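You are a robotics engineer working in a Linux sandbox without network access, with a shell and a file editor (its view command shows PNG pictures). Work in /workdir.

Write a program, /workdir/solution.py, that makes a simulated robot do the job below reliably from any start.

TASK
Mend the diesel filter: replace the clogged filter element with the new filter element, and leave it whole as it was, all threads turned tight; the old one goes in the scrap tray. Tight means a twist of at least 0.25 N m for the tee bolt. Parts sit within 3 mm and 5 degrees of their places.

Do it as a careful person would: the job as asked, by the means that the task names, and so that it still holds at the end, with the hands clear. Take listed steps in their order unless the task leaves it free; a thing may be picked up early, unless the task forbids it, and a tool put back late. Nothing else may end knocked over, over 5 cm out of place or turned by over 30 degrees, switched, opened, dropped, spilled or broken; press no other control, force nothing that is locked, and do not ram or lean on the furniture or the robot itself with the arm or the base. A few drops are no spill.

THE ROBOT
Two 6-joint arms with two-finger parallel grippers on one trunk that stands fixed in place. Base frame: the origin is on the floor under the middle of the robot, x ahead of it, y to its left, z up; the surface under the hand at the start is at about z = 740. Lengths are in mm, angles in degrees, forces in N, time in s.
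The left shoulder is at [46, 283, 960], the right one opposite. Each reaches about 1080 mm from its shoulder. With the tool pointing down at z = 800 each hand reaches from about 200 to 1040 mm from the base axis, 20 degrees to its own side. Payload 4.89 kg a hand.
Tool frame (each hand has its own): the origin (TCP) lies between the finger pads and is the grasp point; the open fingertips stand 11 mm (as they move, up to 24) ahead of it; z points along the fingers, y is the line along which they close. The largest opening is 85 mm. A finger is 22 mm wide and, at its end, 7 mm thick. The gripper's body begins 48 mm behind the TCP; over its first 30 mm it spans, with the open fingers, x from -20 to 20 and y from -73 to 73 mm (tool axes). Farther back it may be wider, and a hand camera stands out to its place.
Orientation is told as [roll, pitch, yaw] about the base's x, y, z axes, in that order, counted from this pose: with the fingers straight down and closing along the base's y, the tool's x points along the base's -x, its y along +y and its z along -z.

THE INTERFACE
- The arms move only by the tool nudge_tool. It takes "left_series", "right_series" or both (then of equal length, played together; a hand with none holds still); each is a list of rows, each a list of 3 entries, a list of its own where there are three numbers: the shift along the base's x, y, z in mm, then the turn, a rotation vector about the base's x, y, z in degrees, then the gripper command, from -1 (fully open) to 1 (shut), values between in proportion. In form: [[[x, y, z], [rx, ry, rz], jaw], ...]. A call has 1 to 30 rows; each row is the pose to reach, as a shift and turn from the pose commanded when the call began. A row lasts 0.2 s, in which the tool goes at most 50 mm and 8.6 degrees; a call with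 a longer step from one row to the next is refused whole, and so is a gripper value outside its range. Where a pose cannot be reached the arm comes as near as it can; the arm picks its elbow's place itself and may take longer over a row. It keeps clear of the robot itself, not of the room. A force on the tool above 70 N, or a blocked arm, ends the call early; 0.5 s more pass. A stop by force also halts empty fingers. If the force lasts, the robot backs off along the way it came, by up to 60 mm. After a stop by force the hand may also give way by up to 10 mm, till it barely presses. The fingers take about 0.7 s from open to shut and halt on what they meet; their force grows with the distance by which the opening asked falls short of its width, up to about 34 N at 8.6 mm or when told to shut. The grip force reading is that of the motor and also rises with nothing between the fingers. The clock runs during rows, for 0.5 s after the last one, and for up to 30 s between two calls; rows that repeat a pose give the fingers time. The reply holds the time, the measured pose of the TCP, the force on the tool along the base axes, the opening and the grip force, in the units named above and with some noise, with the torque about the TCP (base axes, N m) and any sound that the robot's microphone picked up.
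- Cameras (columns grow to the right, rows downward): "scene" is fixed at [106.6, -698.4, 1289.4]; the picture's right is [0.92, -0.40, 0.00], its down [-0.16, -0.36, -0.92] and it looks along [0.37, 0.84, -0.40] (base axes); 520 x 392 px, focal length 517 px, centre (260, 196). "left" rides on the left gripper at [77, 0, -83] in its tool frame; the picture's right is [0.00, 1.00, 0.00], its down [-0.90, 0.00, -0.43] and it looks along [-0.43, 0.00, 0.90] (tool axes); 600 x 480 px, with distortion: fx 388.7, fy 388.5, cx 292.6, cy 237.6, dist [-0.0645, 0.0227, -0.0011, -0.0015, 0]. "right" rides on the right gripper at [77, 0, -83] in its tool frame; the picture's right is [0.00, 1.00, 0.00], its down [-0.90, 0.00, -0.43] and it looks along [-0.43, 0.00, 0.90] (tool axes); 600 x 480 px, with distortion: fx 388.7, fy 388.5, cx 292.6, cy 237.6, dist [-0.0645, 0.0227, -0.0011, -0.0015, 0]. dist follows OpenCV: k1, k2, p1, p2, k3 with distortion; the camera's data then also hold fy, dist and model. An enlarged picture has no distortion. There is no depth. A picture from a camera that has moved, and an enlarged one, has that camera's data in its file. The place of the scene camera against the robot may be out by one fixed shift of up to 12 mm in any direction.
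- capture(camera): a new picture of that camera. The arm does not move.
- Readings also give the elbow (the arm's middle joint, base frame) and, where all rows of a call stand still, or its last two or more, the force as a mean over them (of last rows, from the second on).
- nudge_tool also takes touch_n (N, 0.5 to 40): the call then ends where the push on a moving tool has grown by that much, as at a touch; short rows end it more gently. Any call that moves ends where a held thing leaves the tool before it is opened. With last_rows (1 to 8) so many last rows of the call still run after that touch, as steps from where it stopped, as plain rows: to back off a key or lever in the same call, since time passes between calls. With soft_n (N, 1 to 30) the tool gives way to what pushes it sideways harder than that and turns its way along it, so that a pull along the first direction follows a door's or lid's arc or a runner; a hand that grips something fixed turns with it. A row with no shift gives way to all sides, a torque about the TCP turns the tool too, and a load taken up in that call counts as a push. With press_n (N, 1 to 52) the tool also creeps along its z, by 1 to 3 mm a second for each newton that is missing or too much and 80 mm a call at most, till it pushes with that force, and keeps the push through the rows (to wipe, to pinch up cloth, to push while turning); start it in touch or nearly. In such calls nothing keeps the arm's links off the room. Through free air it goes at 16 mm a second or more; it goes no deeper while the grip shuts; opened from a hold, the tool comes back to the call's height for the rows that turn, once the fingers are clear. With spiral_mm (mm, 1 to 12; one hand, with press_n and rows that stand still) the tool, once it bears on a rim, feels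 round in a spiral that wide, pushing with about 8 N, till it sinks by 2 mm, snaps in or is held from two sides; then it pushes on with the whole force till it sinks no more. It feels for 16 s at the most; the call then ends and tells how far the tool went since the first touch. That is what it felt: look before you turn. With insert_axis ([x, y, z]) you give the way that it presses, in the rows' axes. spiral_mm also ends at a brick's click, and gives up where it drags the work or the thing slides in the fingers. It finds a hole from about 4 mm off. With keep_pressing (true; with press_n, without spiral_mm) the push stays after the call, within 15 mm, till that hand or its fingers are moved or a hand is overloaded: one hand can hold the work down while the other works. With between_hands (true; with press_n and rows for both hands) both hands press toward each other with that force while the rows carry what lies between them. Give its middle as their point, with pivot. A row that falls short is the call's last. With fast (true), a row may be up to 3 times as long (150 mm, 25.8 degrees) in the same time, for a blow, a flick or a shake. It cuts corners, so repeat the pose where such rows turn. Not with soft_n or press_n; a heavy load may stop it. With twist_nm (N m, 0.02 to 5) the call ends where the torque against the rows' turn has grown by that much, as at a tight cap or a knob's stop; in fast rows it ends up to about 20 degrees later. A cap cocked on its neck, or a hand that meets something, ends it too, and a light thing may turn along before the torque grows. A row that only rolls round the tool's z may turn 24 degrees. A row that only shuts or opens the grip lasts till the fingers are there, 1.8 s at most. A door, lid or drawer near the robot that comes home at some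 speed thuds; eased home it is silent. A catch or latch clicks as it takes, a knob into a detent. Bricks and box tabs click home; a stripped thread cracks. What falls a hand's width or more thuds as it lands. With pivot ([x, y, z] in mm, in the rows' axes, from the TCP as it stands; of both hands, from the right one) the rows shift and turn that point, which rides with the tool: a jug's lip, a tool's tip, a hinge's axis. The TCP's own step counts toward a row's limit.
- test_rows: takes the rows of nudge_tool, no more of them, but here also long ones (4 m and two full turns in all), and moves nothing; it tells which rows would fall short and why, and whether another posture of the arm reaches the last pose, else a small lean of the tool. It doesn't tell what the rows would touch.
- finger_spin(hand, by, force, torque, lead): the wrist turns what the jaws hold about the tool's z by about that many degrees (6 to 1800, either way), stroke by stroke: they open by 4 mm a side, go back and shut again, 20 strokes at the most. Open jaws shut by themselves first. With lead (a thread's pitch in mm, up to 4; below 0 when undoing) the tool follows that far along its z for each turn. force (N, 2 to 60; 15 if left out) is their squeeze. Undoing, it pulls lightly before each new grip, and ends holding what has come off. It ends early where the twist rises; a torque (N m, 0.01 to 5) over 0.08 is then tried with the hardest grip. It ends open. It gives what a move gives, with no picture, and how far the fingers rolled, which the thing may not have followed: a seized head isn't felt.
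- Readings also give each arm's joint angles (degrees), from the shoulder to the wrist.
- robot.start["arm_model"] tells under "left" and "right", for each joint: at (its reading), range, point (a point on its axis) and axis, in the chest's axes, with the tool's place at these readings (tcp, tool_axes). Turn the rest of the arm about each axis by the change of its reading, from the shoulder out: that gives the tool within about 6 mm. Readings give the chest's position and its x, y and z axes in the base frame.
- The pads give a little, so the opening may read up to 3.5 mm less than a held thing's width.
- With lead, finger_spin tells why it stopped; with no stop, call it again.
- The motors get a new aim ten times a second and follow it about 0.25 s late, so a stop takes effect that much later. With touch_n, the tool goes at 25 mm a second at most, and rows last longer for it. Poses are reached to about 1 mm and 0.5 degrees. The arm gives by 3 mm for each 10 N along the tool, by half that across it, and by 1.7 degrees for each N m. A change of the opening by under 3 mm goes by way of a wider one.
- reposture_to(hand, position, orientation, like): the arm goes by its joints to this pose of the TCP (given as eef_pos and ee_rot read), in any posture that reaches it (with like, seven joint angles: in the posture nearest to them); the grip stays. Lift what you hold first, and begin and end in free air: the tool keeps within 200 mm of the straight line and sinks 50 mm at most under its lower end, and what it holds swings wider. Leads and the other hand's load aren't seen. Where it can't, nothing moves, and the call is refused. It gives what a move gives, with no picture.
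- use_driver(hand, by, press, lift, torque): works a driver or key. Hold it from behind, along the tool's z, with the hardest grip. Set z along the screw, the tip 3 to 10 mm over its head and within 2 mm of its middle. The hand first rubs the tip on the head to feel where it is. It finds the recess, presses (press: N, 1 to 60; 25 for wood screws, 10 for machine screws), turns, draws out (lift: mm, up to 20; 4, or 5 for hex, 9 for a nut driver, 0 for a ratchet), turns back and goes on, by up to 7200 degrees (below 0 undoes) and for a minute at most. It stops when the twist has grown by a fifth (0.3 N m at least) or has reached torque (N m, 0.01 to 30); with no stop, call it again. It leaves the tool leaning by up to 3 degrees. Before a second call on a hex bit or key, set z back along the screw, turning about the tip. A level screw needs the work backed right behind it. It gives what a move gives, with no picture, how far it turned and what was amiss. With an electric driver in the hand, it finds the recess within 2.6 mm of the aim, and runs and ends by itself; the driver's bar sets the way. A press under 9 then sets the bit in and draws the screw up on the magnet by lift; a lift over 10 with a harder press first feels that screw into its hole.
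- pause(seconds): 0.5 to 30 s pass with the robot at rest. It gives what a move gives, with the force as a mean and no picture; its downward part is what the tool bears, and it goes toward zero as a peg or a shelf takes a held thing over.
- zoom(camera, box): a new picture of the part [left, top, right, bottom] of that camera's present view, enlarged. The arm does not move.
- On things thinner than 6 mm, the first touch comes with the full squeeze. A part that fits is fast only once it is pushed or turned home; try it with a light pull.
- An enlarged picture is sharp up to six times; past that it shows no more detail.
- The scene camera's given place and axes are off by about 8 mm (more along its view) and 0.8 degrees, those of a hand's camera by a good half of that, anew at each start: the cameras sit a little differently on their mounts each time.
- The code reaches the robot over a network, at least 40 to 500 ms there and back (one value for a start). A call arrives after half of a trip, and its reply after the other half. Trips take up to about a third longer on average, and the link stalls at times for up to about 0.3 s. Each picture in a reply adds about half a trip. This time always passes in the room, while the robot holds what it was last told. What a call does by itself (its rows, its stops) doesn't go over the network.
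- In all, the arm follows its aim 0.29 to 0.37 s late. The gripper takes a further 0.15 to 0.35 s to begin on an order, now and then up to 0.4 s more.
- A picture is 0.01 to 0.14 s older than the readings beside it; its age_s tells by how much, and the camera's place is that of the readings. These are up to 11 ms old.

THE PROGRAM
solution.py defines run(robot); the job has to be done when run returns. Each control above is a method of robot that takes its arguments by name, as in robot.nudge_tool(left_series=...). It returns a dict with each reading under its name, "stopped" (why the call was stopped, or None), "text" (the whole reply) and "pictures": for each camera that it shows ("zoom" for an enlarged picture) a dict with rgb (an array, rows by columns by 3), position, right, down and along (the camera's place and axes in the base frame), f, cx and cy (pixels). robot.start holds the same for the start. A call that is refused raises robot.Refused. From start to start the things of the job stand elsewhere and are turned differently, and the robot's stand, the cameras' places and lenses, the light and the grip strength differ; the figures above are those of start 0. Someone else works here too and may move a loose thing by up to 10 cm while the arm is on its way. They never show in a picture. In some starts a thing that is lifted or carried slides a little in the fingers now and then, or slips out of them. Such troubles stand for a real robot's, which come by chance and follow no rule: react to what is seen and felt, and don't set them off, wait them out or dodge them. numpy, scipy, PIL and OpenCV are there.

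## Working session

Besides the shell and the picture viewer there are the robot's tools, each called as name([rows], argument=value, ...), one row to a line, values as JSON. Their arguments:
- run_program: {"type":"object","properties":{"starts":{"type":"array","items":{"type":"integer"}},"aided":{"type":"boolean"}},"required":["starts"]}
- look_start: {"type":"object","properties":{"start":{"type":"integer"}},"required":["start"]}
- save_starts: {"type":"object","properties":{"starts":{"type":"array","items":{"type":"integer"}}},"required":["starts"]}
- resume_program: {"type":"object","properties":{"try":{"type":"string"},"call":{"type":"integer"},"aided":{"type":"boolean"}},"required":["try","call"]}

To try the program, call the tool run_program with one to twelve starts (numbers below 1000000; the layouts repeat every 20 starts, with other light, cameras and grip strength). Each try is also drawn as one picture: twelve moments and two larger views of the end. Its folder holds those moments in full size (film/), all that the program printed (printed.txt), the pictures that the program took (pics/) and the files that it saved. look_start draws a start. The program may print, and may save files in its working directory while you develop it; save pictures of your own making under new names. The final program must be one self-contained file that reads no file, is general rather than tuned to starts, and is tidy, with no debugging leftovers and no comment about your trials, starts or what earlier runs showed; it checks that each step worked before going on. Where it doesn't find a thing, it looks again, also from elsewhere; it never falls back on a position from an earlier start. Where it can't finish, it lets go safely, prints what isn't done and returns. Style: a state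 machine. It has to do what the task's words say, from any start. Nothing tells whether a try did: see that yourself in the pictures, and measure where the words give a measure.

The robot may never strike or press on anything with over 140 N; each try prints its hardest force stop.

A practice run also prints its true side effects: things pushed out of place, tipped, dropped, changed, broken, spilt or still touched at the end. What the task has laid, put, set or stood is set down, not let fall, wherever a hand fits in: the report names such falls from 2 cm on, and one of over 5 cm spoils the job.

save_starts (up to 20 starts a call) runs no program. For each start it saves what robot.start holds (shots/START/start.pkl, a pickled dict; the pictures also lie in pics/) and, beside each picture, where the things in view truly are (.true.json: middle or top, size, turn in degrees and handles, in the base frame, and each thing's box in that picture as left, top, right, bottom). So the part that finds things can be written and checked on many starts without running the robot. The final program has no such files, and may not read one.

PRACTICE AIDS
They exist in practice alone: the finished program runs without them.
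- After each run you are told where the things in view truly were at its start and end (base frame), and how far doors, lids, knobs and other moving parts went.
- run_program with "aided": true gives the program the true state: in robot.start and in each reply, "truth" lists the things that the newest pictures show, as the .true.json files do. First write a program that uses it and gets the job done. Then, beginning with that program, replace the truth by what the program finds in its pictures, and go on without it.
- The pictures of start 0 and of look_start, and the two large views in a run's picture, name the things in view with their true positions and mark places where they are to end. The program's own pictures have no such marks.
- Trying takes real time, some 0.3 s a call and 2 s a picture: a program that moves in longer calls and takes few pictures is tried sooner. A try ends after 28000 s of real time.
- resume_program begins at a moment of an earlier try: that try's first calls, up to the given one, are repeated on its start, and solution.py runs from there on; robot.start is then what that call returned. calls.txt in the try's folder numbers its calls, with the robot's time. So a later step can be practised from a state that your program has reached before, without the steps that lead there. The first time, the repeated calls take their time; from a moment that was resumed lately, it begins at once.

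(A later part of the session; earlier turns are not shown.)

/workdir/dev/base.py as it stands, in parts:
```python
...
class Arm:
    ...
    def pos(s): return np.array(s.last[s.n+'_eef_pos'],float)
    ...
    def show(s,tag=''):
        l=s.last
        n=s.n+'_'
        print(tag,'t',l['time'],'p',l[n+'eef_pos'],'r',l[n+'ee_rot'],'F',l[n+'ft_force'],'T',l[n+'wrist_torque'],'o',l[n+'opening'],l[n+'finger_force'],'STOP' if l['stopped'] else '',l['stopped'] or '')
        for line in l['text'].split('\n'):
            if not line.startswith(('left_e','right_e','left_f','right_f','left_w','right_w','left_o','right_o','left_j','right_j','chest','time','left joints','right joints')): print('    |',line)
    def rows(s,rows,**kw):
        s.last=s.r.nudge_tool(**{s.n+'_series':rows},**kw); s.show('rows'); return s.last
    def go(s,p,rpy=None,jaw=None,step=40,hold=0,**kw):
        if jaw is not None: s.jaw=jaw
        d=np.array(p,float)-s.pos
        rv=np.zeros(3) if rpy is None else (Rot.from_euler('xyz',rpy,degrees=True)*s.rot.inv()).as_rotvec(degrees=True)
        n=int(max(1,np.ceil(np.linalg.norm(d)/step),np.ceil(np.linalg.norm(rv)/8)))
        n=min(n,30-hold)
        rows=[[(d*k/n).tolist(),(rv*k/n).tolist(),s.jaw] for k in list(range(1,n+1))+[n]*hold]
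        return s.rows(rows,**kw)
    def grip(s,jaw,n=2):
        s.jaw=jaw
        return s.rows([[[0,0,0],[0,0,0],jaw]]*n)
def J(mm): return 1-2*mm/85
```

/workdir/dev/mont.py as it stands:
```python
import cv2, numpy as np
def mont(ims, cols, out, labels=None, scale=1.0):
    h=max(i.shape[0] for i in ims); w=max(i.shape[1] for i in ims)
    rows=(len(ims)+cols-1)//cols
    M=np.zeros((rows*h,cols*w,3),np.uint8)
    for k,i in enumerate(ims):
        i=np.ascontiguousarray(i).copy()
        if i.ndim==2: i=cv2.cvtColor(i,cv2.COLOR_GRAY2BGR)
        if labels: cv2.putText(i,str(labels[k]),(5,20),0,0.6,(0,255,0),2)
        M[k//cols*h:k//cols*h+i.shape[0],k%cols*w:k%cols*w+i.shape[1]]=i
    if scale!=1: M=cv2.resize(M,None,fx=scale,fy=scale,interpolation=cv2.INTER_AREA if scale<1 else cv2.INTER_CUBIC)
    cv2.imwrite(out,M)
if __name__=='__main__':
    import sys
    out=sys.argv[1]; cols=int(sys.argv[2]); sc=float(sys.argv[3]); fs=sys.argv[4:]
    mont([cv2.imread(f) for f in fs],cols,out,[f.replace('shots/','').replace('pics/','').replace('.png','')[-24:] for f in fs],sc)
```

```bash
cd /workdir; cat runs/003*/printed.txt | grep -v "TRUE new"
```

```text
rows t 2.4 p [449.2, -480.1, 1150.8] r [0.2, -0.1, 0.0] F [-0.5, 0.6, -0.3] T [0.02, -0.03, -0.04] o 85.3 0.1  
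rows t 5.7 p [470.2, 90.2, 999.7] r [0.0, 0.2, -89.8] F [0.2, 0.0, -0.2] T [0.02, -0.02, 0.01] o 85.4 0.0  
rows t 6.9 p [469.2, 89.7, 942.9] r [0.0, 0.1, -90.3] F [0.0, -0.1, -0.4] T [-0.02, -0.02, 0.02] o 85.4 0.1  
rows t 8.6 p [470.4, 90.3, 943.0] r [0.0, -0.3, -89.9] F [-0.3, 0.4, 0.0] T [0.01, -0.04, -0.01] o 85.4 0.0  
    | left_mean force: [0.15, 0.06, 0.01]
    | right_mean force: [-0.08, 0.05, 0.13]
time: 8.6
left_eef_pos: [470.4, 90.3, 943.0]
left_ee_rot: [0.0, -0.3, -89.9]
left_ft_force: [-0.3, 0.4, 0.0]
left_mean force: [0.15, 0.06, 0.01]
left_wrist_torque: [0.01, -0.04, -0.01]
left_opening: 85.4
left_finger_force: 0.0
left_joint angles: [23.9, 9.2, 0.0, 110.5, 119.8, 89.8, -66.0]
left_elbow: [122.6, 385.1, 1380.0]
right_eef_pos: [449.4, -480.2, 1150.8]
right_ee_rot: [0.0, 0.0, 0.0]
right_ft_force: [0.1, 0.7, -0.4]
right_mean force: [-0.08, 0.05, 0.13]
right_wrist_torque: [-0.04, -0.01, 0.0]
right_opening: 85.3
right_finger_force: 0.0
right_joint angles: [-28.7, -16.5, 0.0, 102.8, 86.2, 90.0, -28.7]
right_elbow: [-42.8, -357.3, 1367.6]
left joints allow a turn about the tool's z of: [110.0, -240.0]
chest position: [-0.1, 0.2, 960.1]
chest axes: [[1.0, 0.0, 0.0], [0.0, 1.0, 0.0], [0.0, 0.0, 1.0]] dict_keys(['stopped', 'text', 'time', 'left_eef_pos', 'left_ee_rot', 'left_ft_force', 'left_mean force', 'left_wrist_torque', 'left_opening', 'left_finger_force', 'left_joint angles', 'left_elbow', 'right_eef_pos', 'right_ee_rot', 'right_ft_force', 'right_mean force', 'right_wrist_torque', 'right_opening', 'right_finger_force', 'right_joint angles', 'right_elbow', "left joints allow a turn about the tool's z of", 'chest position', 'chest axes', 'truth', 'pictures'])
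rows t 10.8 p [470.0, 90.3, 943.0] r [-0.1, -0.3, -89.9] F [1.0, -0.3, 0.2] T [0.0, -0.02, -0.05] o 21.9 33.7  
    | left_mean force: [-0.87, 0.21, 0.54]
    | right_mean force: [0.04, 0.15, -0.01]
   TRUE filter lid [470.0, 90.0, 880.0] -90.0 0 [844.0, 916.0]
   TRUE tee bolt [470.0, 90.0, 887.0] -90.0 0 [834.0, 940.0]
rows t 15.0 p [470.2, 90.0, 943.9] r [0.0, 0.0, 89.9] F [-2.3, -2.1, 2.0] T [0.05, 0.06, 0.0] o 21.9 33.6  
    | left_mean force: [-1.87, -2.82, 0.59]
    | right_mean force: [0.03, -0.04, 0.24]
   TRUE filter lid [470.0, 90.0, 880.0] -90.0 0 [844.0, 916.0]
   TRUE tee bolt [470.0, 90.0, 888.0] 90.0 0 [835.0, 941.0]
rows t 17.0 p [470.2, 90.0, 943.9] r [0.0, 0.0, 89.9] F [-2.0, -2.6, -2.1] T [-0.12, -0.22, -0.04] o 21.9 34.0  
    | left_mean force: [-1.12, -3.43, -2.97]
    | right_mean force: [0.3, 0.21, 0.0]
rows t 18.8 p [470.2, 90.0, 943.9] r [0.0, 0.1, 89.9] F [-2.0, -2.3, -0.4] T [-0.11, -0.26, -0.03] o 21.9 34.4  
    | left_mean force: [-1.78, -2.77, 0.79]
    | right_mean force: [0.14, 0.02, -0.01]
rows t 21.2 p [470.8, 90.6, 944.0] r [0.0, -0.1, 89.9] F [0.3, 0.0, 0.4] T [0.0, 0.03, -0.02] o 75.1 0.1  
    | left_mean force: [-0.33, -0.66, 0.03]
    | right_mean force: [-0.04, -0.09, -0.05]
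rows t 23.8 p [470.3, 90.2, 943.9] r [-0.2, -0.3, -90.1] F [0.5, -0.6, -0.2] T [0.02, -0.02, 0.01] o 75.1 0.1  
rows t 26.1 p [470.0, 90.1, 943.9] r [-0.2, -0.3, -90.0] F [-3.1, 0.2, 1.8] T [-0.01, 0.01, -0.01] o 22.0 33.6  
    | left_mean force: [-1.09, -0.01, 0.36]
    | right_mean force: [0.09, 0.06, -0.01]
rows t 29.9 p [470.0, 89.9, 944.6] r [-0.1, -0.1, 90.3] F [-1.3, -2.3, 2.1] T [0.03, 0.21, -0.04] o 22.0 33.8  
    | left_mean force: [-1.87, -2.8, 2.63]
    | right_mean force: [-0.11, -0.06, -0.06]
   TRUE filter lid [470.0, 90.0, 880.0] -90.0 0 [844.0, 916.0]
   TRUE tee bolt [470.0, 90.0, 888.0] -90.0 0 [835.0, 941.0]
rows t 31.9 p [470.0, 89.9, 944.6] r [0.0, 0.0, 90.3] F [-1.9, -2.9, -1.7] T [-0.07, -0.09, -0.06] o 22.0 33.8  
    | left_mean force: [-0.99, -3.27, -2.41]
    | right_mean force: [0.16, -0.03, 0.23]
rows t 33.6 p [470.0, 89.9, 944.6] r [0.0, -0.1, 90.3] F [-4.3, 2.1, 5.4] T [0.03, 0.08, 0.0] o 22.0 33.5  
    | left_mean force: [-3.63, 1.44, 2.77]
    | right_mean force: [-0.1, -0.04, -0.12]
rows t 36.1 p [470.1, 89.8, 944.5] r [0.1, -0.2, 90.4] F [0.6, 0.3, -0.1] T [-0.02, 0.01, -0.03] o 75.2 0.1  
    | left_mean force: [-0.23, -0.21, 0.07]
    | right_mean force: [0.07, -0.16, 0.05]
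rows t 38.6 p [470.3, 90.3, 943.6] r [-0.1, -0.2, -89.9] F [0.8, -0.4, 0.1] T [-0.03, 0.02, 0.02] o 75.2 0.1  
rows t 40.6 p [470.0, 90.2, 943.6] r [-0.1, -0.2, -89.9] F [-0.8, -0.7, 0.0] T [0.0, 0.15, 0.03] o 22.1 33.3  
    | left_mean force: [-0.86, -0.06, 0.54]
    | right_mean force: [0.06, -0.02, -0.01]
rows t 44.5 p [469.9, 89.6, 944.3] r [0.0, -0.1, 90.0] F [-1.6, -3.2, 0.6] T [-0.08, -0.13, -0.04] o 22.1 33.8  
    | left_mean force: [-2.83, -2.42, 2.48]
    | right_mean force: [-0.06, -0.06, -0.3]
   TRUE filter lid [470.0, 90.0, 880.0] -90.0 0 [844.0, 916.0]
   TRUE tee bolt [470.0, 90.0, 889.0] 90.0 0 [836.0, 942.0]
rows t 46.5 p [469.9, 89.6, 944.3] r [0.0, 0.0, 90.1] F [-0.7, -4.4, -4.5] T [-0.12, -0.28, -0.03] o 22.1 34.0  
    | left_mean force: [-1.3, -3.16, -2.73]
    | right_mean force: [0.33, 0.1, -0.03]
rows t 48.1 p [469.9, 89.7, 944.3] r [0.0, 0.0, 90.1] F [-2.2, -1.8, 2.2] T [-0.1, -0.16, -0.04] o 22.1 33.5  
    | left_mean force: [-1.98, -2.56, 2.16]
    | right_mean force: [-0.2, 0.08, -0.07]
rows t 50.6 p [470.0, 89.6, 944.4] r [0.0, 0.0, 90.1] F [0.4, -0.1, 0.9] T [-0.04, 0.02, -0.04] o 74.9 0.0  
    | left_mean force: [-0.02, 0.09, 0.13]
    | right_mean force: [-0.21, 0.11, 0.04]
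rows t 53.2 p [470.3, 90.4, 943.2] r [-0.2, -0.4, -90.0] F [0.3, -0.7, -0.4] T [-0.02, -0.02, -0.03] o 74.9 0.0  
rows t 55.4 p [470.1, 90.4, 943.2] r [-0.2, -0.4, -90.0] F [-1.3, 0.1, 0.1] T [-0.11, -0.3, 0.03] o 22.2 33.3  
    | left_mean force: [-0.59, 0.11, 0.36]
    | right_mean force: [0.0, -0.08, 0.1]
rows t 59.3 p [469.9, 89.7, 944.0] r [-0.1, -0.3, 90.1] F [-2.8, -2.6, 2.5] T [0.04, 0.01, -0.04] o 22.2 33.2  
    | left_mean force: [-2.48, -2.99, 1.97]
    | right_mean force: [0.12, -0.06, -0.06]
   TRUE filter lid [470.0, 90.0, 880.0] -90.0 0 [844.0, 916.0]
   TRUE tee bolt [470.0, 90.0, 889.0] -90.0 0 [836.0, 942.0]
rows t 61.2 p [469.9, 89.7, 944.0] r [-0.1, -0.3, 90.2] F [-0.4, -3.1, -2.8] T [0.01, -0.04, -0.05] o 22.2 33.8  
    | left_mean force: [-1.17, -3.38, -2.53]
    | right_mean force: [-0.09, -0.16, -0.09]
rows t 62.9 p [469.9, 89.7, 944.0] r [-0.1, -0.3, 90.2] F [-2.5, -2.8, -0.8] T [-0.04, -0.01, 0.02] o 22.2 33.9  
    | left_mean force: [-1.69, -3.13, 0.05]
    | right_mean force: [-0.04, 0.03, -0.18]
rows t 64.9 p [470.0, 89.8, 944.0] r [-0.2, -0.3, 89.9] F [0.1, 0.9, -0.7] T [0.0, -0.03, 0.03] o 75.4 0.1  
    | left_mean force: [-0.24, -0.48, 0.1]
    | right_mean force: [0.01, 0.21, 0.06]
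rows t 67.4 p [470.4, 90.1, 943.5] r [-0.3, -0.4, -90.0] F [-0.4, -0.1, -0.4] T [0.0, 0.01, 0.03] o 75.4 0.1  
rows t 69.7 p [470.0, 90.0, 943.6] r [-0.3, -0.4, -90.0] F [-0.6, 0.0, 0.5] T [-0.03, -0.01, 0.02] o 21.9 33.2  
    | left_mean force: [-0.74, -0.02, 0.2]
    | right_mean force: [0.11, -0.11, -0.07]
rows t 73.6 p [469.8, 89.9, 944.2] r [-0.2, -0.2, 90.1] F [-1.2, -2.6, 0.4] T [0.01, -0.03, -0.03] o 21.9 33.8  
    | left_mean force: [-1.98, -2.75, 0.01]
    | right_mean force: [0.26, -0.24, -0.04]
   TRUE filter lid [470.0, 90.0, 880.0] -90.0 0 [844.0, 916.0]
   TRUE tee bolt [470.0, 90.0, 890.0] 90.0 0 [837.0, 943.0]
rows t 75.6 p [469.8, 89.9, 944.2] r [-0.2, -0.2, 90.2] F [-1.5, -2.6, -3.1] T [-0.04, -0.01, -0.01] o 21.9 33.6  
    | left_mean force: [-1.18, -3.36, -2.53]
    | right_mean force: [0.1, -0.1, 0.06]
rows t 77.3 p [469.9, 89.9, 944.2] r [-0.2, -0.2, 90.2] F [-3.7, 2.4, 3.3] T [-0.02, 0.02, -0.07] o 21.9 33.9  
    | left_mean force: [-4.01, 1.32, 2.43]
    | right_mean force: [-0.04, -0.03, 0.12]
rows t 79.6 p [469.9, 89.9, 944.2] r [-0.2, -0.2, 90.3] F [0.3, 0.4, 0.3] T [0.0, 0.0, 0.0] o 75.0 0.0  
    | left_mean force: [-0.17, -0.1, -0.14]
    | right_mean force: [-0.09, -0.08, -0.1]
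rows t 82.0 p [470.3, 90.2, 943.6] r [0.0, -0.4, -90.0] F [0.3, 0.1, 0.3] T [0.0, -0.03, 0.05] o 75.0 0.1  
rows t 84.5 p [469.9, 90.2, 943.7] r [-0.1, -0.4, -90.0] F [-0.4, -0.1, -0.5] T [0.02, 0.02, -0.02] o 22.0 33.8  
    | left_mean force: [-0.65, -0.12, 0.15]
    | right_mean force: [0.12, -0.05, 0.02]
rows t 88.4 p [469.9, 89.6, 944.3] r [-0.1, -0.3, 90.2] F [-2.4, -2.6, 3.6] T [0.02, 0.02, -0.09] o 22.0 34.0  
    | left_mean force: [-1.61, -3.07, 2.3]
    | right_mean force: [-0.16, 0.19, 0.01]
   TRUE filter lid [470.0, 90.0, 880.0] -90.0 0 [844.0, 916.0]
   TRUE tee bolt [470.0, 90.0, 891.0] -90.0 0 [838.0, 944.0]
rows t 90.5 p [469.9, 89.6, 944.4] r [-0.1, -0.3, 90.2] F [-1.8, -3.1, -2.7] T [-0.02, -0.04, -0.01] o 22.0 33.9  
    | left_mean force: [-0.75, -3.47, -2.46]
    | right_mean force: [0.21, -0.08, -0.05]
rows t 92.1 p [469.9, 89.6, 944.4] r [-0.1, -0.3, 90.2] F [-1.2, -2.2, 2.2] T [-0.03, 0.01, -0.06] o 22.0 33.8  
    | left_mean force: [-1.96, -3.0, 1.85]
    | right_mean force: [-0.1, 0.25, 0.03]
rows t 94.6 p [469.9, 89.7, 944.3] r [-0.1, -0.3, 90.3] F [0.2, 0.2, 0.9] T [-0.01, 0.0, 0.0] o 75.7 0.0  
    | left_mean force: [-0.13, -0.12, -0.25]
    | right_mean force: [-0.05, 0.09, 0.2]
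rows t 97.1 p [470.9, 90.3, 943.4] r [-0.2, -0.3, -90.0] F [0.0, 0.1, 0.0] T [0.04, 0.04, -0.02] o 75.7 0.2  
rows t 99.4 p [470.2, 90.0, 943.1] r [-0.3, -0.3, -90.0] F [-3.3, -0.2, 0.9] T [-0.03, 0.03, 0.0] o 22.0 33.5  
    | left_mean force: [-1.44, 0.0, 0.07]
    | right_mean force: [0.03, 0.08, 0.01]
rows t 103.3 p [469.8, 89.8, 943.8] r [-0.2, -0.1, 90.3] F [-0.4, 0.2, 2.4] T [-0.02, 0.04, -0.02] o 22.0 33.4  
    | left_mean force: [-0.65, -0.26, 2.26]
    | right_mean force: [0.1, 0.19, -0.18]
   TRUE filter lid [470.0, 90.0, 880.0] -90.0 0 [844.0, 916.0]
   TRUE tee bolt [470.0, 90.0, 891.0] 91.0 0 [838.0, 944.0]
rows t 105.2 p [469.8, 89.8, 943.8] r [-0.2, -0.1, 90.2] F [0.7, -0.4, -3.3] T [0.0, -0.03, 0.05] o 22.0 34.2  
    | left_mean force: [0.4, -0.3, -2.78]
    | right_mean force: [0.03, 0.27, -0.07]
rows t 106.9 p [469.9, 89.8, 943.8] r [-0.2, -0.1, 90.2] F [-1.3, -3.3, 0.0] T [0.01, -0.02, 0.05] o 22.0 33.8  
    | left_mean force: [-1.58, -2.76, -0.28]
    | right_mean force: [-0.04, 0.02, -0.05]
rows t 108.8 p [470.2, 89.9, 943.1] r [-0.2, -0.1, 90.2] F [-0.2, 0.0, -0.8] T [-0.02, -0.01, 0.01] o 75.7 0.2  
    | left_mean force: [-0.29, -0.69, -0.05]
    | right_mean force: [-0.04, -0.16, -0.08]
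rows t 111.3 p [470.5, 90.8, 943.8] r [-0.1, -0.4, -89.9] F [0.2, 0.9, -0.4] T [-0.01, 0.01, 0.04] o 75.7 0.2  
rows t 113.6 p [470.1, 90.7, 943.9] r [-0.1, -0.4, -89.8] F [-1.8, -0.3, 1.4] T [0.01, 0.02, 0.02] o 22.0 33.8  
    | left_mean force: [-0.75, -0.09, 0.11]
    | right_mean force: [-0.14, 0.08, 0.14]
rows t 117.5 p [469.9, 89.3, 944.6] r [-0.1, -0.3, 90.2] F [-1.1, -3.2, 2.8] T [0.0, 0.01, -0.01] o 22.0 33.5  
    | left_mean force: [-2.4, -2.87, 2.24]
    | right_mean force: [-0.04, 0.02, -0.16]
   TRUE filter lid [470.0, 90.0, 880.0] -90.0 0 [844.0, 916.0]
   TRUE tee bolt [470.0, 90.0, 892.0] -89.0 0 [839.0, 945.0]
rows t 119.5 p [469.9, 89.3, 944.6] r [-0.1, -0.3, 90.2] F [-1.1, -3.4, -2.5] T [-0.02, -0.03, -0.01] o 22.0 33.7  
    | left_mean force: [-1.36, -3.51, -2.61]
    | right_mean force: [0.02, 0.35, 0.22]
rows t 121.1 p [469.9, 89.3, 944.6] r [-0.1, -0.3, 90.2] F [-1.7, -1.8, 2.1] T [0.01, 0.0, -0.01] o 22.0 33.6  
    | left_mean force: [-2.15, -2.97, 1.81]
    | right_mean force: [-0.31, 0.05, 0.05]
rows t 123.7 p [469.9, 89.4, 944.7] r [-0.1, -0.3, 90.2] F [0.0, -0.7, 0.6] T [0.0, 0.0, -0.01] o 75.4 0.0  
    | left_mean force: [-0.26, -0.12, -0.04]
    | right_mean force: [-0.05, 0.13, -0.13]
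rows t 126.2 p [470.4, 90.2, 943.7] r [-0.3, -0.3, -90.1] F [-0.9, 0.3, 0.6] T [0.0, -0.01, 0.03] o 75.4 0.0  
```

```bash
cd /workdir; cat > dev/cam.py <<'E'
import json, numpy as np, cv2
def load(p):
    p=p.replace('.png','').replace('.json','')
    d=json.load(open(p+'.json')); d['rgb']=cv2.imread(p+'.png')[:,:,::-1].copy(); return d
def KD(c):
    K=np.array([[c['f'],0,c['cx']],[0,c.get('fy',c['f']),c['cy']],[0,0,1]]); return K,np.array(c.get('dist',[0,0,0,0,0]),float)
def ray(c,uv):
    K,D=KD(c); n=cv2.undistortPoints(np.array(uv,float).reshape(-1,1,2),K,D).reshape(-1,2)
    return np.c_[n,np.ones(len(n))]@np.array([c['right'],c['down'],c['along']])
def onz(c,uv,z):
    r=ray(c,uv); p=np.array(c['position']); return p+r*((z-p[2])/r[:,2])[:,None]
def proj(c,P):
    K,D=KD(c); q=(np.array(P,float).reshape(-1,3)-c['position'])@np.array([c['right'],c['down'],c['along']]).T
    return cv2.projectPoints(q,np.zeros(3),np.zeros(3),K,D)[0].reshape(-1,2)
def tri(cs,uvs):
    A=np.zeros((3,3));b=np.zeros(3)
    for c,uv in zip(cs,uvs):
        r=ray(c,uv)[0]; r/=np.linalg.norm(r); M=np.eye(3)-np.outer(r,r); A+=M; b+=M@c['position']
    return np.linalg.solve(A,b)
E
python3 - <<'E'
import sys; sys.path.insert(0,'dev')
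from cam import *
cs=[load(f'runs/002_start0/pics/0{k}_left') for k in (10,12,14)]
def u(x,y,ox,oy): return (599-(x-ox)/1.3,479-(y-oy)/1.3)
print('socket',tri(cs,[u(1056,497,780,0),u(256,1018,0,624),u(990,985,780,624)]))
print('screwFL',tri(cs,[u(1030,521,780,0),u(218,1087,0,624),u(917,1099,780,624)]))
print('screwFR',tri(cs,[u(1324,521,780,0),u(569,1089,0,624),u(1429,1102,780,624)]))
print('screwBR',tri(cs,[u(1304,340,780,0),u(521,951,0,624),u(1331,1021,780,624)]))
print('top',onz(cs[0],[u(1173,289,780,0)],940))
print('board',onz(cs[0],[u(1016,538,780,0),u(1339,538,780,0),u(1318,329,780,0),u(1039,329,780,0)],752))
E
python3 - <<'E'
s=open('/workdir/dev/base.py').read()
a=s.index("        n=s.n+'_'"); b=s.index("    def rows")
s=s[:a]+'''        n=s.n+'_'
        log(tag,l['time'],l[n+'eef_pos'],l[n+'ee_rot'],'F',l.get(n+'mean force',l[n+'ft_force']),'T',l[n+'wrist_torque'],'o',l[n+'opening'],l[n+'finger_force'],'STOP' if l['stopped'] else '',l['stopped'] or '')
        for line in l['text'].split('\\n'):
            if not line.startswith(('left_e','right_e','left_m','right_m','left_f','right_f','left_w','right_w','left_o','right_o','left_j','right_j','chest','time','left joints','right joints')): log('    |',line)
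'''+s[b:]
s=s.replace("s.show('rows')","s.show()")
s+='''
def log(*a):
    with open('log.txt','a') as f: print(*a,file=f)
def tr(robot,names=('tee','filter'),cam='left'):
    r=robot.capture(camera=cam)
    t=r['truth']; t=t['things'] if isinstance(t,dict) else t
    for o in t:
        if any(n in o['name'] for n in names): log('   TRUE',o['name'],o['centre'],o['size'],o['yaw'],o['tilt'],o['foot_top_z'])
'''
open('/workdir/dev/base.py','w').write(s)
E
cat dev/base.py > solution.py; cat >> solution.py <<'E'
def run(robot):
    L=Arm(robot,'left'); R=Arm(robot,'right')
    L.jaw=J(75)
    for k in range(16):
        L.go([470,90,947+0.625*k],[0,0,-90])
        L.grip(1,3)
        L.rows([[[0,0,2*i/8],[0,0,22.5*i],1] for i in range(1,9)]+[[[0,0,3],[0,0,180],1]]*4)
        tr(robot,('tee',))
        if L.pos[2]>947+0.625*k+2.2: break
        L.grip(J(75),2)
        L.rows([[[0,0,0],[0,0,-22.5*i],L.jaw] for i in range(1,9)])
    L.go([470,90,975],[0,0,90],touch_n=8)
    tr(robot,('tee',))
    L.go([470,90,1060],[0,0,90],touch_n=8,hold=4)
    tr(robot,('tee','lid'))
    robot.zoom(camera='scene',box=[215,90,345,220])
E
```

```text
socket [419.36831044 158.09177137 792.82483129]
screwFL [408.82513092 181.83548152 753.98640422]
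screwFR [408.81250375   1.94299876 753.50733431]
screwBR [528.64432945   1.78105023 753.18568277]
top [[469.31760262  92.03890134 940.        ]]
board [[398.99549054 189.70676911 752.        ]
 [399.08204323  -6.56307044 752.        ]
 [537.58405087  -9.54142843 752.        ]
 [537.92058146 190.97547415 752.        ]]
```

resume_program(try="003_start0", call=61, aided=true)

```text
start 0: the program ran to its end; ended at 189 s after 33 calls; force stops 0; side effects: filter bolt is still touched; picture: runs/004_start0/film.png
truly, at the start (base frame, mm): new filter element middle [445.0, -117.0, 776.0], turned 174.0 degrees; filter lid middle [470.0, 90.0, 880.0], turned -90.0 degrees; tee bolt middle [470.0, 90.0, 887.0], turned -90.0 degrees; scrap tray top [320.0, -65.0, 744.0], turned -90.0 degrees; yellow plug middle [448.0, -187.0, 748.0], turned -90.0 degrees; yellow plug middle [448.0, -283.0, 748.0], turned -90.0 degrees; red plug middle [448.0, -352.0, 748.0], turned -90.0 degrees; wiring chart middle [726.0, -400.0, 873.0], turned -90.0 degrees; yellow lead middle [335.0, -235.0, 743.0]; scrap tray middle [320.0, -65.0, 752.0], turned -90.0 degrees; leaflet middle [728.0, 96.0, 873.0], turned -90.0 degrees; red plug middle [448.0, -448.0, 748.0], turned -90.0 degrees
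truly, at the end (base frame, mm): new filter element middle [445.0, -117.0, 776.0], turned 174.0 degrees; filter lid middle [470.0, 90.0, 880.0], turned -90.0 degrees; tee bolt middle [470.0, 90.0, 1005.0], turned 91.0 degrees; clogged filter element middle [470.0, 90.0, 856.0], turned -90.0 degrees; scrap tray top [320.0, -65.0, 744.0], turned -90.0 degrees; leaflet middle [728.0, 96.0, 873.0], turned -90.0 degrees; scrap tray middle [320.0, -65.0, 752.0], turned -90.0 degrees; red plug middle [448.0, -448.0, 748.0], turned -90.0 degrees; yellow plug middle [448.0, -187.0, 748.0], turned -90.0 degrees; red plug middle [448.0, -352.0, 748.0], turned -90.0 degrees; red lead middle [335.0, -400.0, 743.0]; wiring chart middle [726.0, -400.0, 873.0], turned -90.0 degrees; feeder arm middle [309.0, 383.0, 773.0], turned -70.0 degrees; yellow plug middle [448.0, -283.0, 748.0], turned -90.0 degrees
```

```bash
cd /workdir; ls runs/004*; cat runs/004*/log.txt | grep -v "o 7[45]"
```

```text
calls.txt
film
film.png
log.txt
pics
printed.txt
solution.py
 129.5 [469.9, 90.0, 947.8] [0.3, -0.1, -90.0] F [-0.88, -0.1, 0.06] T [-0.02, 0.08, 0.02] o 21.8 33.5  
 132.8 [470.0, 90.0, 948.4] [0.3, -0.1, 90.1] F [0.3, -0.02, -5.93] T [-0.01, -0.03, 0.03] o 21.8 33.6  
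   TRUE tee bolt [470.0, 90.0, 893.0] [54.0, 22.0, 106.0] 91.0 0 [840.0, 946.0]
 141.4 [469.9, 89.8, 948.0] [0.1, -0.1, -90.1] F [-0.31, -0.1, 0.14] T [0.04, 0.02, 0.03] o 22.3 34.2  
 144.7 [469.9, 90.1, 948.6] [0.1, -0.1, 89.8] F [-0.06, -0.12, -5.59] T [0.0, -0.02, -0.02] o 22.3 34.1  
   TRUE tee bolt [470.0, 90.0, 893.0] [54.0, 22.0, 106.0] -89.0 0 [840.0, 946.0]
 153.3 [469.9, 90.0, 948.4] [0.1, 0.0, -90.1] F [-0.3, 0.01, 0.06] T [-0.03, 0.02, -0.01] o 21.9 33.7  
 156.7 [469.9, 90.0, 949.0] [0.1, 0.0, 89.9] F [-0.19, -0.16, -5.76] T [0.02, -0.05, 0.03] o 21.9 33.7  
   TRUE tee bolt [470.0, 90.0, 894.0] [54.0, 22.0, 106.0] 91.0 0 [841.0, 947.0]
 165.3 [470.0, 89.7, 949.5] [0.1, 0.1, -90.0] F [-0.01, 0.08, -0.11] T [-0.01, 0.02, 0.01] o 22.1 33.7  
 168.5 [470.0, 90.0, 950.0] [0.1, 0.1, 90.1] F [-0.03, -0.09, -6.06] T [0.0, -0.02, 0.02] o 22.1 33.8  
   TRUE tee bolt [470.0, 90.0, 894.0] [54.0, 22.0, 106.0] -89.0 0 [841.0, 947.0]
 177.4 [470.1, 89.9, 948.9] [-0.2, 0.0, -90.0] F [-0.1, 0.06, 0.12] T [0.0, 0.03, 0.0] o 22.1 34.2  
 180.7 [469.9, 90.0, 951.9] [0.1, -0.1, 90.0] F [-0.09, -0.27, -1.25] T [-0.03, 0.01, 0.02] o 22.1 33.5  
   TRUE tee bolt [470.0, 90.0, 897.0] [54.0, 22.0, 106.0] 91.0 0 [844.0, 950.0]
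 182.8 [469.8, 90.0, 975.6] [0.1, -0.1, 90.0] F [-0.2, -0.5, -1.3] T [0.01, 0.01, 0.03] o 22.1 34.3  
   TRUE tee bolt [470.0, 90.0, 921.0] [54.0, 22.0, 106.0] 91.0 0 [868.0, 974.0]
 188.2 [470.4, 89.9, 1059.8] [0.1, -0.1, 90.0] F [-0.25, 0.12, -1.49] T [0.0, 0.01, 0.01] o 22.1 33.3  
   TRUE filter lid [470.0, 90.0, 880.0] [77.0, 77.0, 72.0] -90.0 0 [844.0, 916.0]
   TRUE tee bolt [470.0, 90.0, 1005.0] [54.0, 22.0, 106.0] 91.0 0 [952.0, 1059.0]
```

```bash
cd /workdir; ls runs/004*/pics | grep png | tr '\n' ' '; python3 dev/mont.py view/a.png 3 1 $(ls runs/004*/pics/*.png | tail -3); tail -3 runs/004*/calls.txt
```

```text
084_left.png 092_left.png 099_left.png 107_left.png 114_left.png 116_left.png 119_left.png 120_zoom.png 92 188.2 s nudge_tool
93 188.4 s capture
94 188.7 s zoom
```

View /workdir/view/a.png

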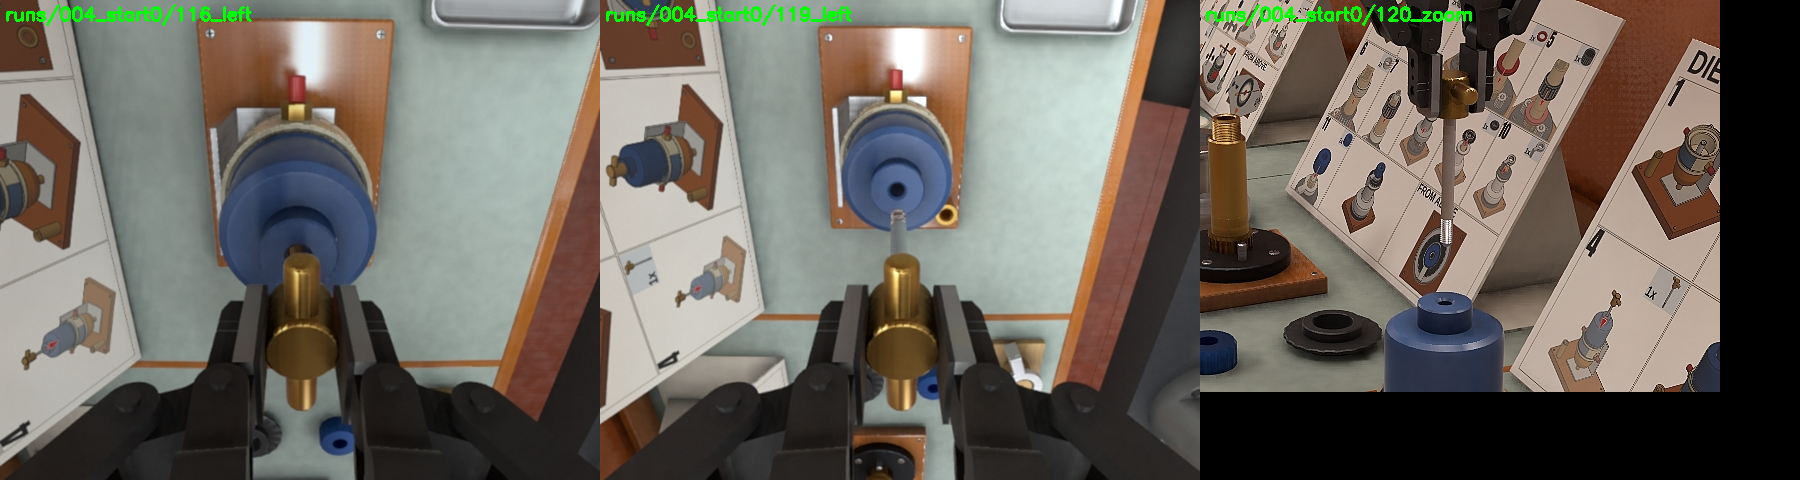

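```bash
cd /workdir; cat dev/base.py > solution.py; cat >> solution.py <<'E'
def run(robot):
    L=Arm(robot,'left'); R=Arm(robot,'right')
    L.jaw=1
    L.go([420,156,1060],[0,0,-53])
    L.go([420,156,930],[0,0,-53])
    tr(robot,('tee',))
    L.go([420,156,850],[0,0,-53],touch_n=4)
    tr(robot,('tee',))
    L.grip(J(50),2)
    L.go([420,156,1000],[0,0,-53])
    tr(robot,('tee',))
    L.go([470,90,1000],[0,0,-53],jaw=-1)
    tr(robot,('lid',))
    L.go([470,90,1000],[0,0,37+90],jaw=-1)
    tr(robot,('lid',))
    L.go([470,90,1000],[0,0,-53],jaw=-1)
    L.go([470,90,935],[0,0,-53])
    L.go([470,90,884],[0,0,-53],touch_n=5)
    L.grip(1,3)
    tr(robot,('lid',))
    L.go([470,90,970],[0,0,-53],touch_n=10,hold=3)
    tr(robot,('lid','clog'))
    robot.zoom(camera='scene',box=[215,130,345,260])
    L.go([340,90,970],[0,0,-53])
    L.go([340,90,800],[0,0,-53])
    L.go([340,90,770],[0,0,-53],touch_n=3)
    L.grip(-1,2)
    L.go([340,90,1000],[0,0,-53])
    tr(robot,('lid','clog'))
    L.go([470,90,1000],[0,0,-53])
    tr(robot,('lid','clog'))
    L.go([470,90,915],[0,0,-53])
    L.go([470,90,877],[0,0,-53],touch_n=5)
    L.grip(1,3)
    L.go([470,90,970],[0,0,-53],touch_n=10,hold=3)
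    tr(robot,('clog',))
    robot.zoom(camera='scene',box=[215,130,345,260])
    L.go([320,-65,970],[0,0,0])
    L.go([320,-65,820],[0,0,0])
    tr(robot,('clog',))
    L.go([320,-65,790],[0,0,0],touch_n=3)
    L.grip(-1,2)
    L.go([320,-65,980],[0,0,0])
    tr(robot,('clog',))
    L.go([470,90,940],[0,0,0])
    tr(robot,('clog',))
    L.go([500,90,900],[0,25,0])
    tr(robot,('clog',))
    L.go([445,-117,950],[0,0,0])
    tr(robot,('new',))
E
```

```text
(no output)
```

resume_program(try="004_start0", call=94, aided=true)

```text
start 0: the program ran to its end; ended at 268 s after 47 calls; force stops 0; side effects: none; picture: runs/005_start0/film.png
truly, at the start (base frame, mm): new filter element middle [445.0, -117.0, 776.0], turned 174.0 degrees; filter lid middle [470.0, 90.0, 880.0], turned -90.0 degrees; tee bolt middle [470.0, 90.0, 887.0], turned -90.0 degrees; scrap tray top [320.0, -65.0, 744.0], turned -90.0 degrees; yellow plug middle [448.0, -187.0, 748.0], turned -90.0 degrees; yellow plug middle [448.0, -283.0, 748.0], turned -90.0 degrees; red plug middle [448.0, -352.0, 748.0], turned -90.0 degrees; wiring chart middle [726.0, -400.0, 873.0], turned -90.0 degrees; yellow lead middle [335.0, -235.0, 743.0]; scrap tray middle [320.0, -65.0, 752.0], turned -90.0 degrees; leaflet middle [728.0, 96.0, 873.0], turned -90.0 degrees; red plug middle [448.0, -448.0, 748.0], turned -90.0 degrees
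truly, at the end (base frame, mm): new filter element middle [445.0, -117.0, 776.0], turned 174.0 degrees; filter lid middle [340.0, 90.0, 776.0], turned -90.0 degrees; tee bolt middle [421.0, 154.0, 807.0], turned -52.0 degrees; clogged filter element middle [320.0, -65.0, 780.0], turned -37.0 degrees; scrap tray top [320.0, -65.0, 744.0], turned -90.0 degrees; yellow plug middle [448.0, -187.0, 748.0], turned -90.0 degrees; scrap tray middle [320.0, -65.0, 752.0], turned -90.0 degrees; yellow plug middle [448.0, -283.0, 748.0], turned -90.0 degrees; yellow lead middle [335.0, -235.0, 743.0]; red plug middle [448.0, -352.0, 748.0], turned -90.0 degrees; red lead middle [335.0, -400.0, 743.0]; leaflet middle [728.0, 96.0, 873.0], turned -90.0 degrees; red plug middle [448.0, -448.0, 748.0], turned -90.0 degrees; wiring chart middle [726.0, -400.0, 873.0], turned -90.0 degrees
```

```bash
cd /workdir; cat runs/005*/log.txt | sed 's/T \[[^]]*\]//'; python3 dev/mont.py view/a.png 4 0.75 $(ls runs/005*/pics/*.png); tail -1 runs/005*/calls.txt
```

```text
 193.3 [419.4, 156.0, 1059.8] [-0.3, 0.3, -52.6] F [-0.2, -1.1, -1.5]  o 21.8 34.3  
 195.0 [420.7, 155.4, 929.9] [-0.1, -0.1, -53.1] F [0.0, -0.4, -1.9]  o 21.8 33.4  
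   TRUE tee bolt [421.0, 155.0, 875.0] [54.0, 22.0, 106.0] -52.0 0 [822.0, 928.0]
 199.3 [420.7, 155.6, 861.6] [0.3, 0.1, -53.1] F [-0.6, -0.5, 0.1]  o 21.8 33.9 STOP stopped in row 2 (left hand): the force on the tool changed by as much as was asked; the commanded pose now lies on the row's line, as far along as the tool got
    | stopped in row 2 (left hand): the force on the tool changed by as much as was asked; the commanded pose now lies on the row's line, as far along as the tool got
   TRUE tee bolt [421.0, 156.0, 807.0] [54.0, 22.0, 106.0] -52.0 1 [754.0, 860.0]
 201.6 [420.6, 155.6, 861.6] [0.3, 0.1, -53.1] F [-0.09, -0.05, -0.16]  o 49.5 0.1  
 203.2 [418.7, 156.1, 1000.4] [-0.1, -0.1, -53.1] F [0.5, 0.8, 0.1]  o 49.5 0.0  
   TRUE tee bolt [421.0, 154.0, 807.0] [54.0, 22.0, 106.0] -52.0 4 [752.0, 862.0]
 205.0 [470.2, 90.4, 999.4] [-0.2, 0.1, -53.2] F [0.3, 0.9, -1.5]  o 85.1 0.0  
   TRUE filter lid [470.0, 90.0, 880.0] [77.0, 77.0, 72.0] -90.0 0 [844.0, 916.0]
 210.2 [470.2, 89.7, 999.6] [0.0, 0.0, 160.5] F [-0.4, -0.2, 0.0]  o 85.1 0.1  
    | left hand out of reach, approached as far as the arm can: row 20 (row 20: joint 6 at its end (1 is at the shoulder); short by 2.0 mm and 10.0 degrees)
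   TRUE filter lid [470.0, 90.0, 880.0] [77.0, 77.0, 72.0] -90.0 0 [844.0, 916.0]
 215.2 [469.6, 89.0, 1000.6] [0.1, -0.1, -53.2] F [-0.4, -0.2, -0.4]  o 85.1 0.0  
 216.4 [470.2, 89.8, 934.7] [0.0, 0.2, -52.9] F [-0.6, -0.2, 0.4]  o 85.1 0.2  
 219.3 [469.3, 90.2, 883.7] [0.0, 0.1, -52.9] F [-0.2, -0.5, -0.2]  o 85.1 0.1  
 221.4 [469.3, 90.2, 884.0] [0.0, 0.0, -52.9] F [-0.11, -0.05, 0.22]  o 75.1 33.4  
   TRUE filter lid [470.0, 90.0, 880.0] [77.0, 77.0, 72.0] -90.0 0 [844.0, 916.0]
 226.7 [469.7, 90.1, 969.2] [-0.1, 0.0, -52.9] F [-0.07, 0.19, -2.25]  o 75.1 34.0  
   TRUE filter lid [470.0, 90.0, 965.0] [77.0, 77.0, 72.0] -90.0 0 [929.0, 1001.0]
   TRUE clogged filter element [470.0, 90.0, 856.0] [54.0, 54.0, 72.0] -90.0 0 [820.0, 892.0]
 229.0 [341.7, 89.5, 970.5] [-0.1, 0.1, -52.9] F [0.8, -1.6, -3.1]  o 75.1 34.2  
 230.9 [338.7, 90.7, 800.3] [0.1, -0.1, -53.4] F [0.2, -0.3, -2.6]  o 75.1 33.3  
 232.9 [339.5, 90.4, 779.8] [0.0, 0.0, -52.9] F [-0.3, 0.3, -2.6]  o 75.1 33.2 STOP stopped in row 1 (left hand): the force on the tool changed by as much as was asked; the commanded pose now lies on the row's line, as far along as the tool got
    | stopped in row 1 (left hand): the force on the tool changed by as much as was asked; the commanded pose now lies on the row's line, as far along as the tool got
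 234.6 [339.6, 90.4, 780.0] [0.0, 0.0, -52.9] F [-0.09, -0.15, -0.43]  o 85.1 0.0  
 236.6 [339.7, 90.3, 1000.3] [0.1, -0.1, -52.9] F [0.1, -0.2, -0.2]  o 85.1 0.1  
   TRUE filter lid [340.0, 90.0, 776.0] [77.0, 77.0, 72.0] -90.0 0 [740.0, 812.0]
   TRUE clogged filter element [470.0, 90.0, 856.0] [54.0, 54.0, 72.0] -90.0 0 [820.0, 892.0]
 238.7 [470.7, 89.6, 1000.1] [-0.1, 0.1, -52.9] F [0.6, 0.5, 0.7]  o 85.1 0.0  
   TRUE filter lid [340.0, 90.0, 776.0] [77.0, 77.0, 72.0] -90.0 0 [740.0, 812.0]
   TRUE clogged filter element [470.0, 90.0, 856.0] [54.0, 54.0, 72.0] -90.0 0 [820.0, 892.0]
 240.5 [469.5, 90.1, 913.8] [0.1, -0.1, -53.4] F [-0.1, 0.6, 0.4]  o 85.1 0.0  
 242.8 [469.8, 89.1, 877.4] [0.1, -0.1, -52.9] F [0.1, 0.8, 0.7]  o 85.1 0.0  
 244.9 [469.8, 89.1, 877.6] [0.1, -0.2, -52.9] F [0.13, 0.09, 0.17]  o 53.7 33.7  
 250.1 [470.0, 89.7, 969.9] [-0.1, 0.2, -52.9] F [-0.18, -0.06, -0.83]  o 53.7 33.1  
   TRUE clogged filter element [470.0, 90.0, 948.0] [54.0, 54.0, 72.0] -90.0 0 [912.0, 984.0]
 253.0 [320.8, -64.2, 969.6] [-0.3, 0.2, -0.1] F [-0.7, 0.5, -0.7]  o 53.7 33.0  
 254.7 [320.4, -65.1, 821.5] [0.1, -0.1, -0.2] F [-0.7, -0.1, -0.7]  o 53.7 33.0  
   TRUE clogged filter element [320.0, -65.0, 799.0] [54.0, 54.0, 72.0] -37.0 0 [763.0, 836.0]
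 256.9 [320.7, -65.1, 801.7] [0.1, -0.1, -0.1] F [0.9, 0.1, 1.1]  o 53.7 33.0 STOP stopped in row 1 (left hand): the force on the tool changed by as much as was asked; the commanded pose now lies on the row's line, as far along as the tool got
    | stopped in row 1 (left hand): the force on the tool changed by as much as was asked; the commanded pose now lies on the row's line, as far along as the tool got
 258.6 [320.7, -65.0, 801.7] [0.1, -0.1, -0.1] F [0.01, 0.06, 0.26]  o 85.1 0.0  
 260.6 [318.5, -65.9, 979.6] [0.0, -0.2, 0.3] F [-0.1, -0.3, -0.4]  o 85.1 0.0  
   TRUE clogged filter element [320.0, -65.0, 780.0] [54.0, 54.0, 72.0] -37.0 0 [744.0, 816.0]
 263.0 [470.3, 91.8, 940.3] [-0.3, 0.2, -0.1] F [-0.3, -0.2, -0.1]  o 85.1 0.0  
   TRUE clogged filter element [320.0, -65.0, 780.0] [54.0, 54.0, 72.0] -37.0 0 [744.0, 816.0]
 264.9 [500.1, 89.2, 899.4] [0.3, 24.8, -0.2] F [0.2, -0.1, -0.1]  o 85.1 0.0  
   TRUE clogged filter element [320.0, -65.0, 780.0] [54.0, 54.0, 72.0] -37.0 0 [744.0, 816.0]
 267.4 [445.3, -116.8, 949.2] [-0.2, 0.0, 0.3] F [0.0, -1.2, 0.4]  o 85.1 0.0  
   TRUE new filter element [445.0, -117.0, 776.0] [54.0, 54.0, 72.0] 174.0 0 [740.0, 812.0]
141 267.6 s capture
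```

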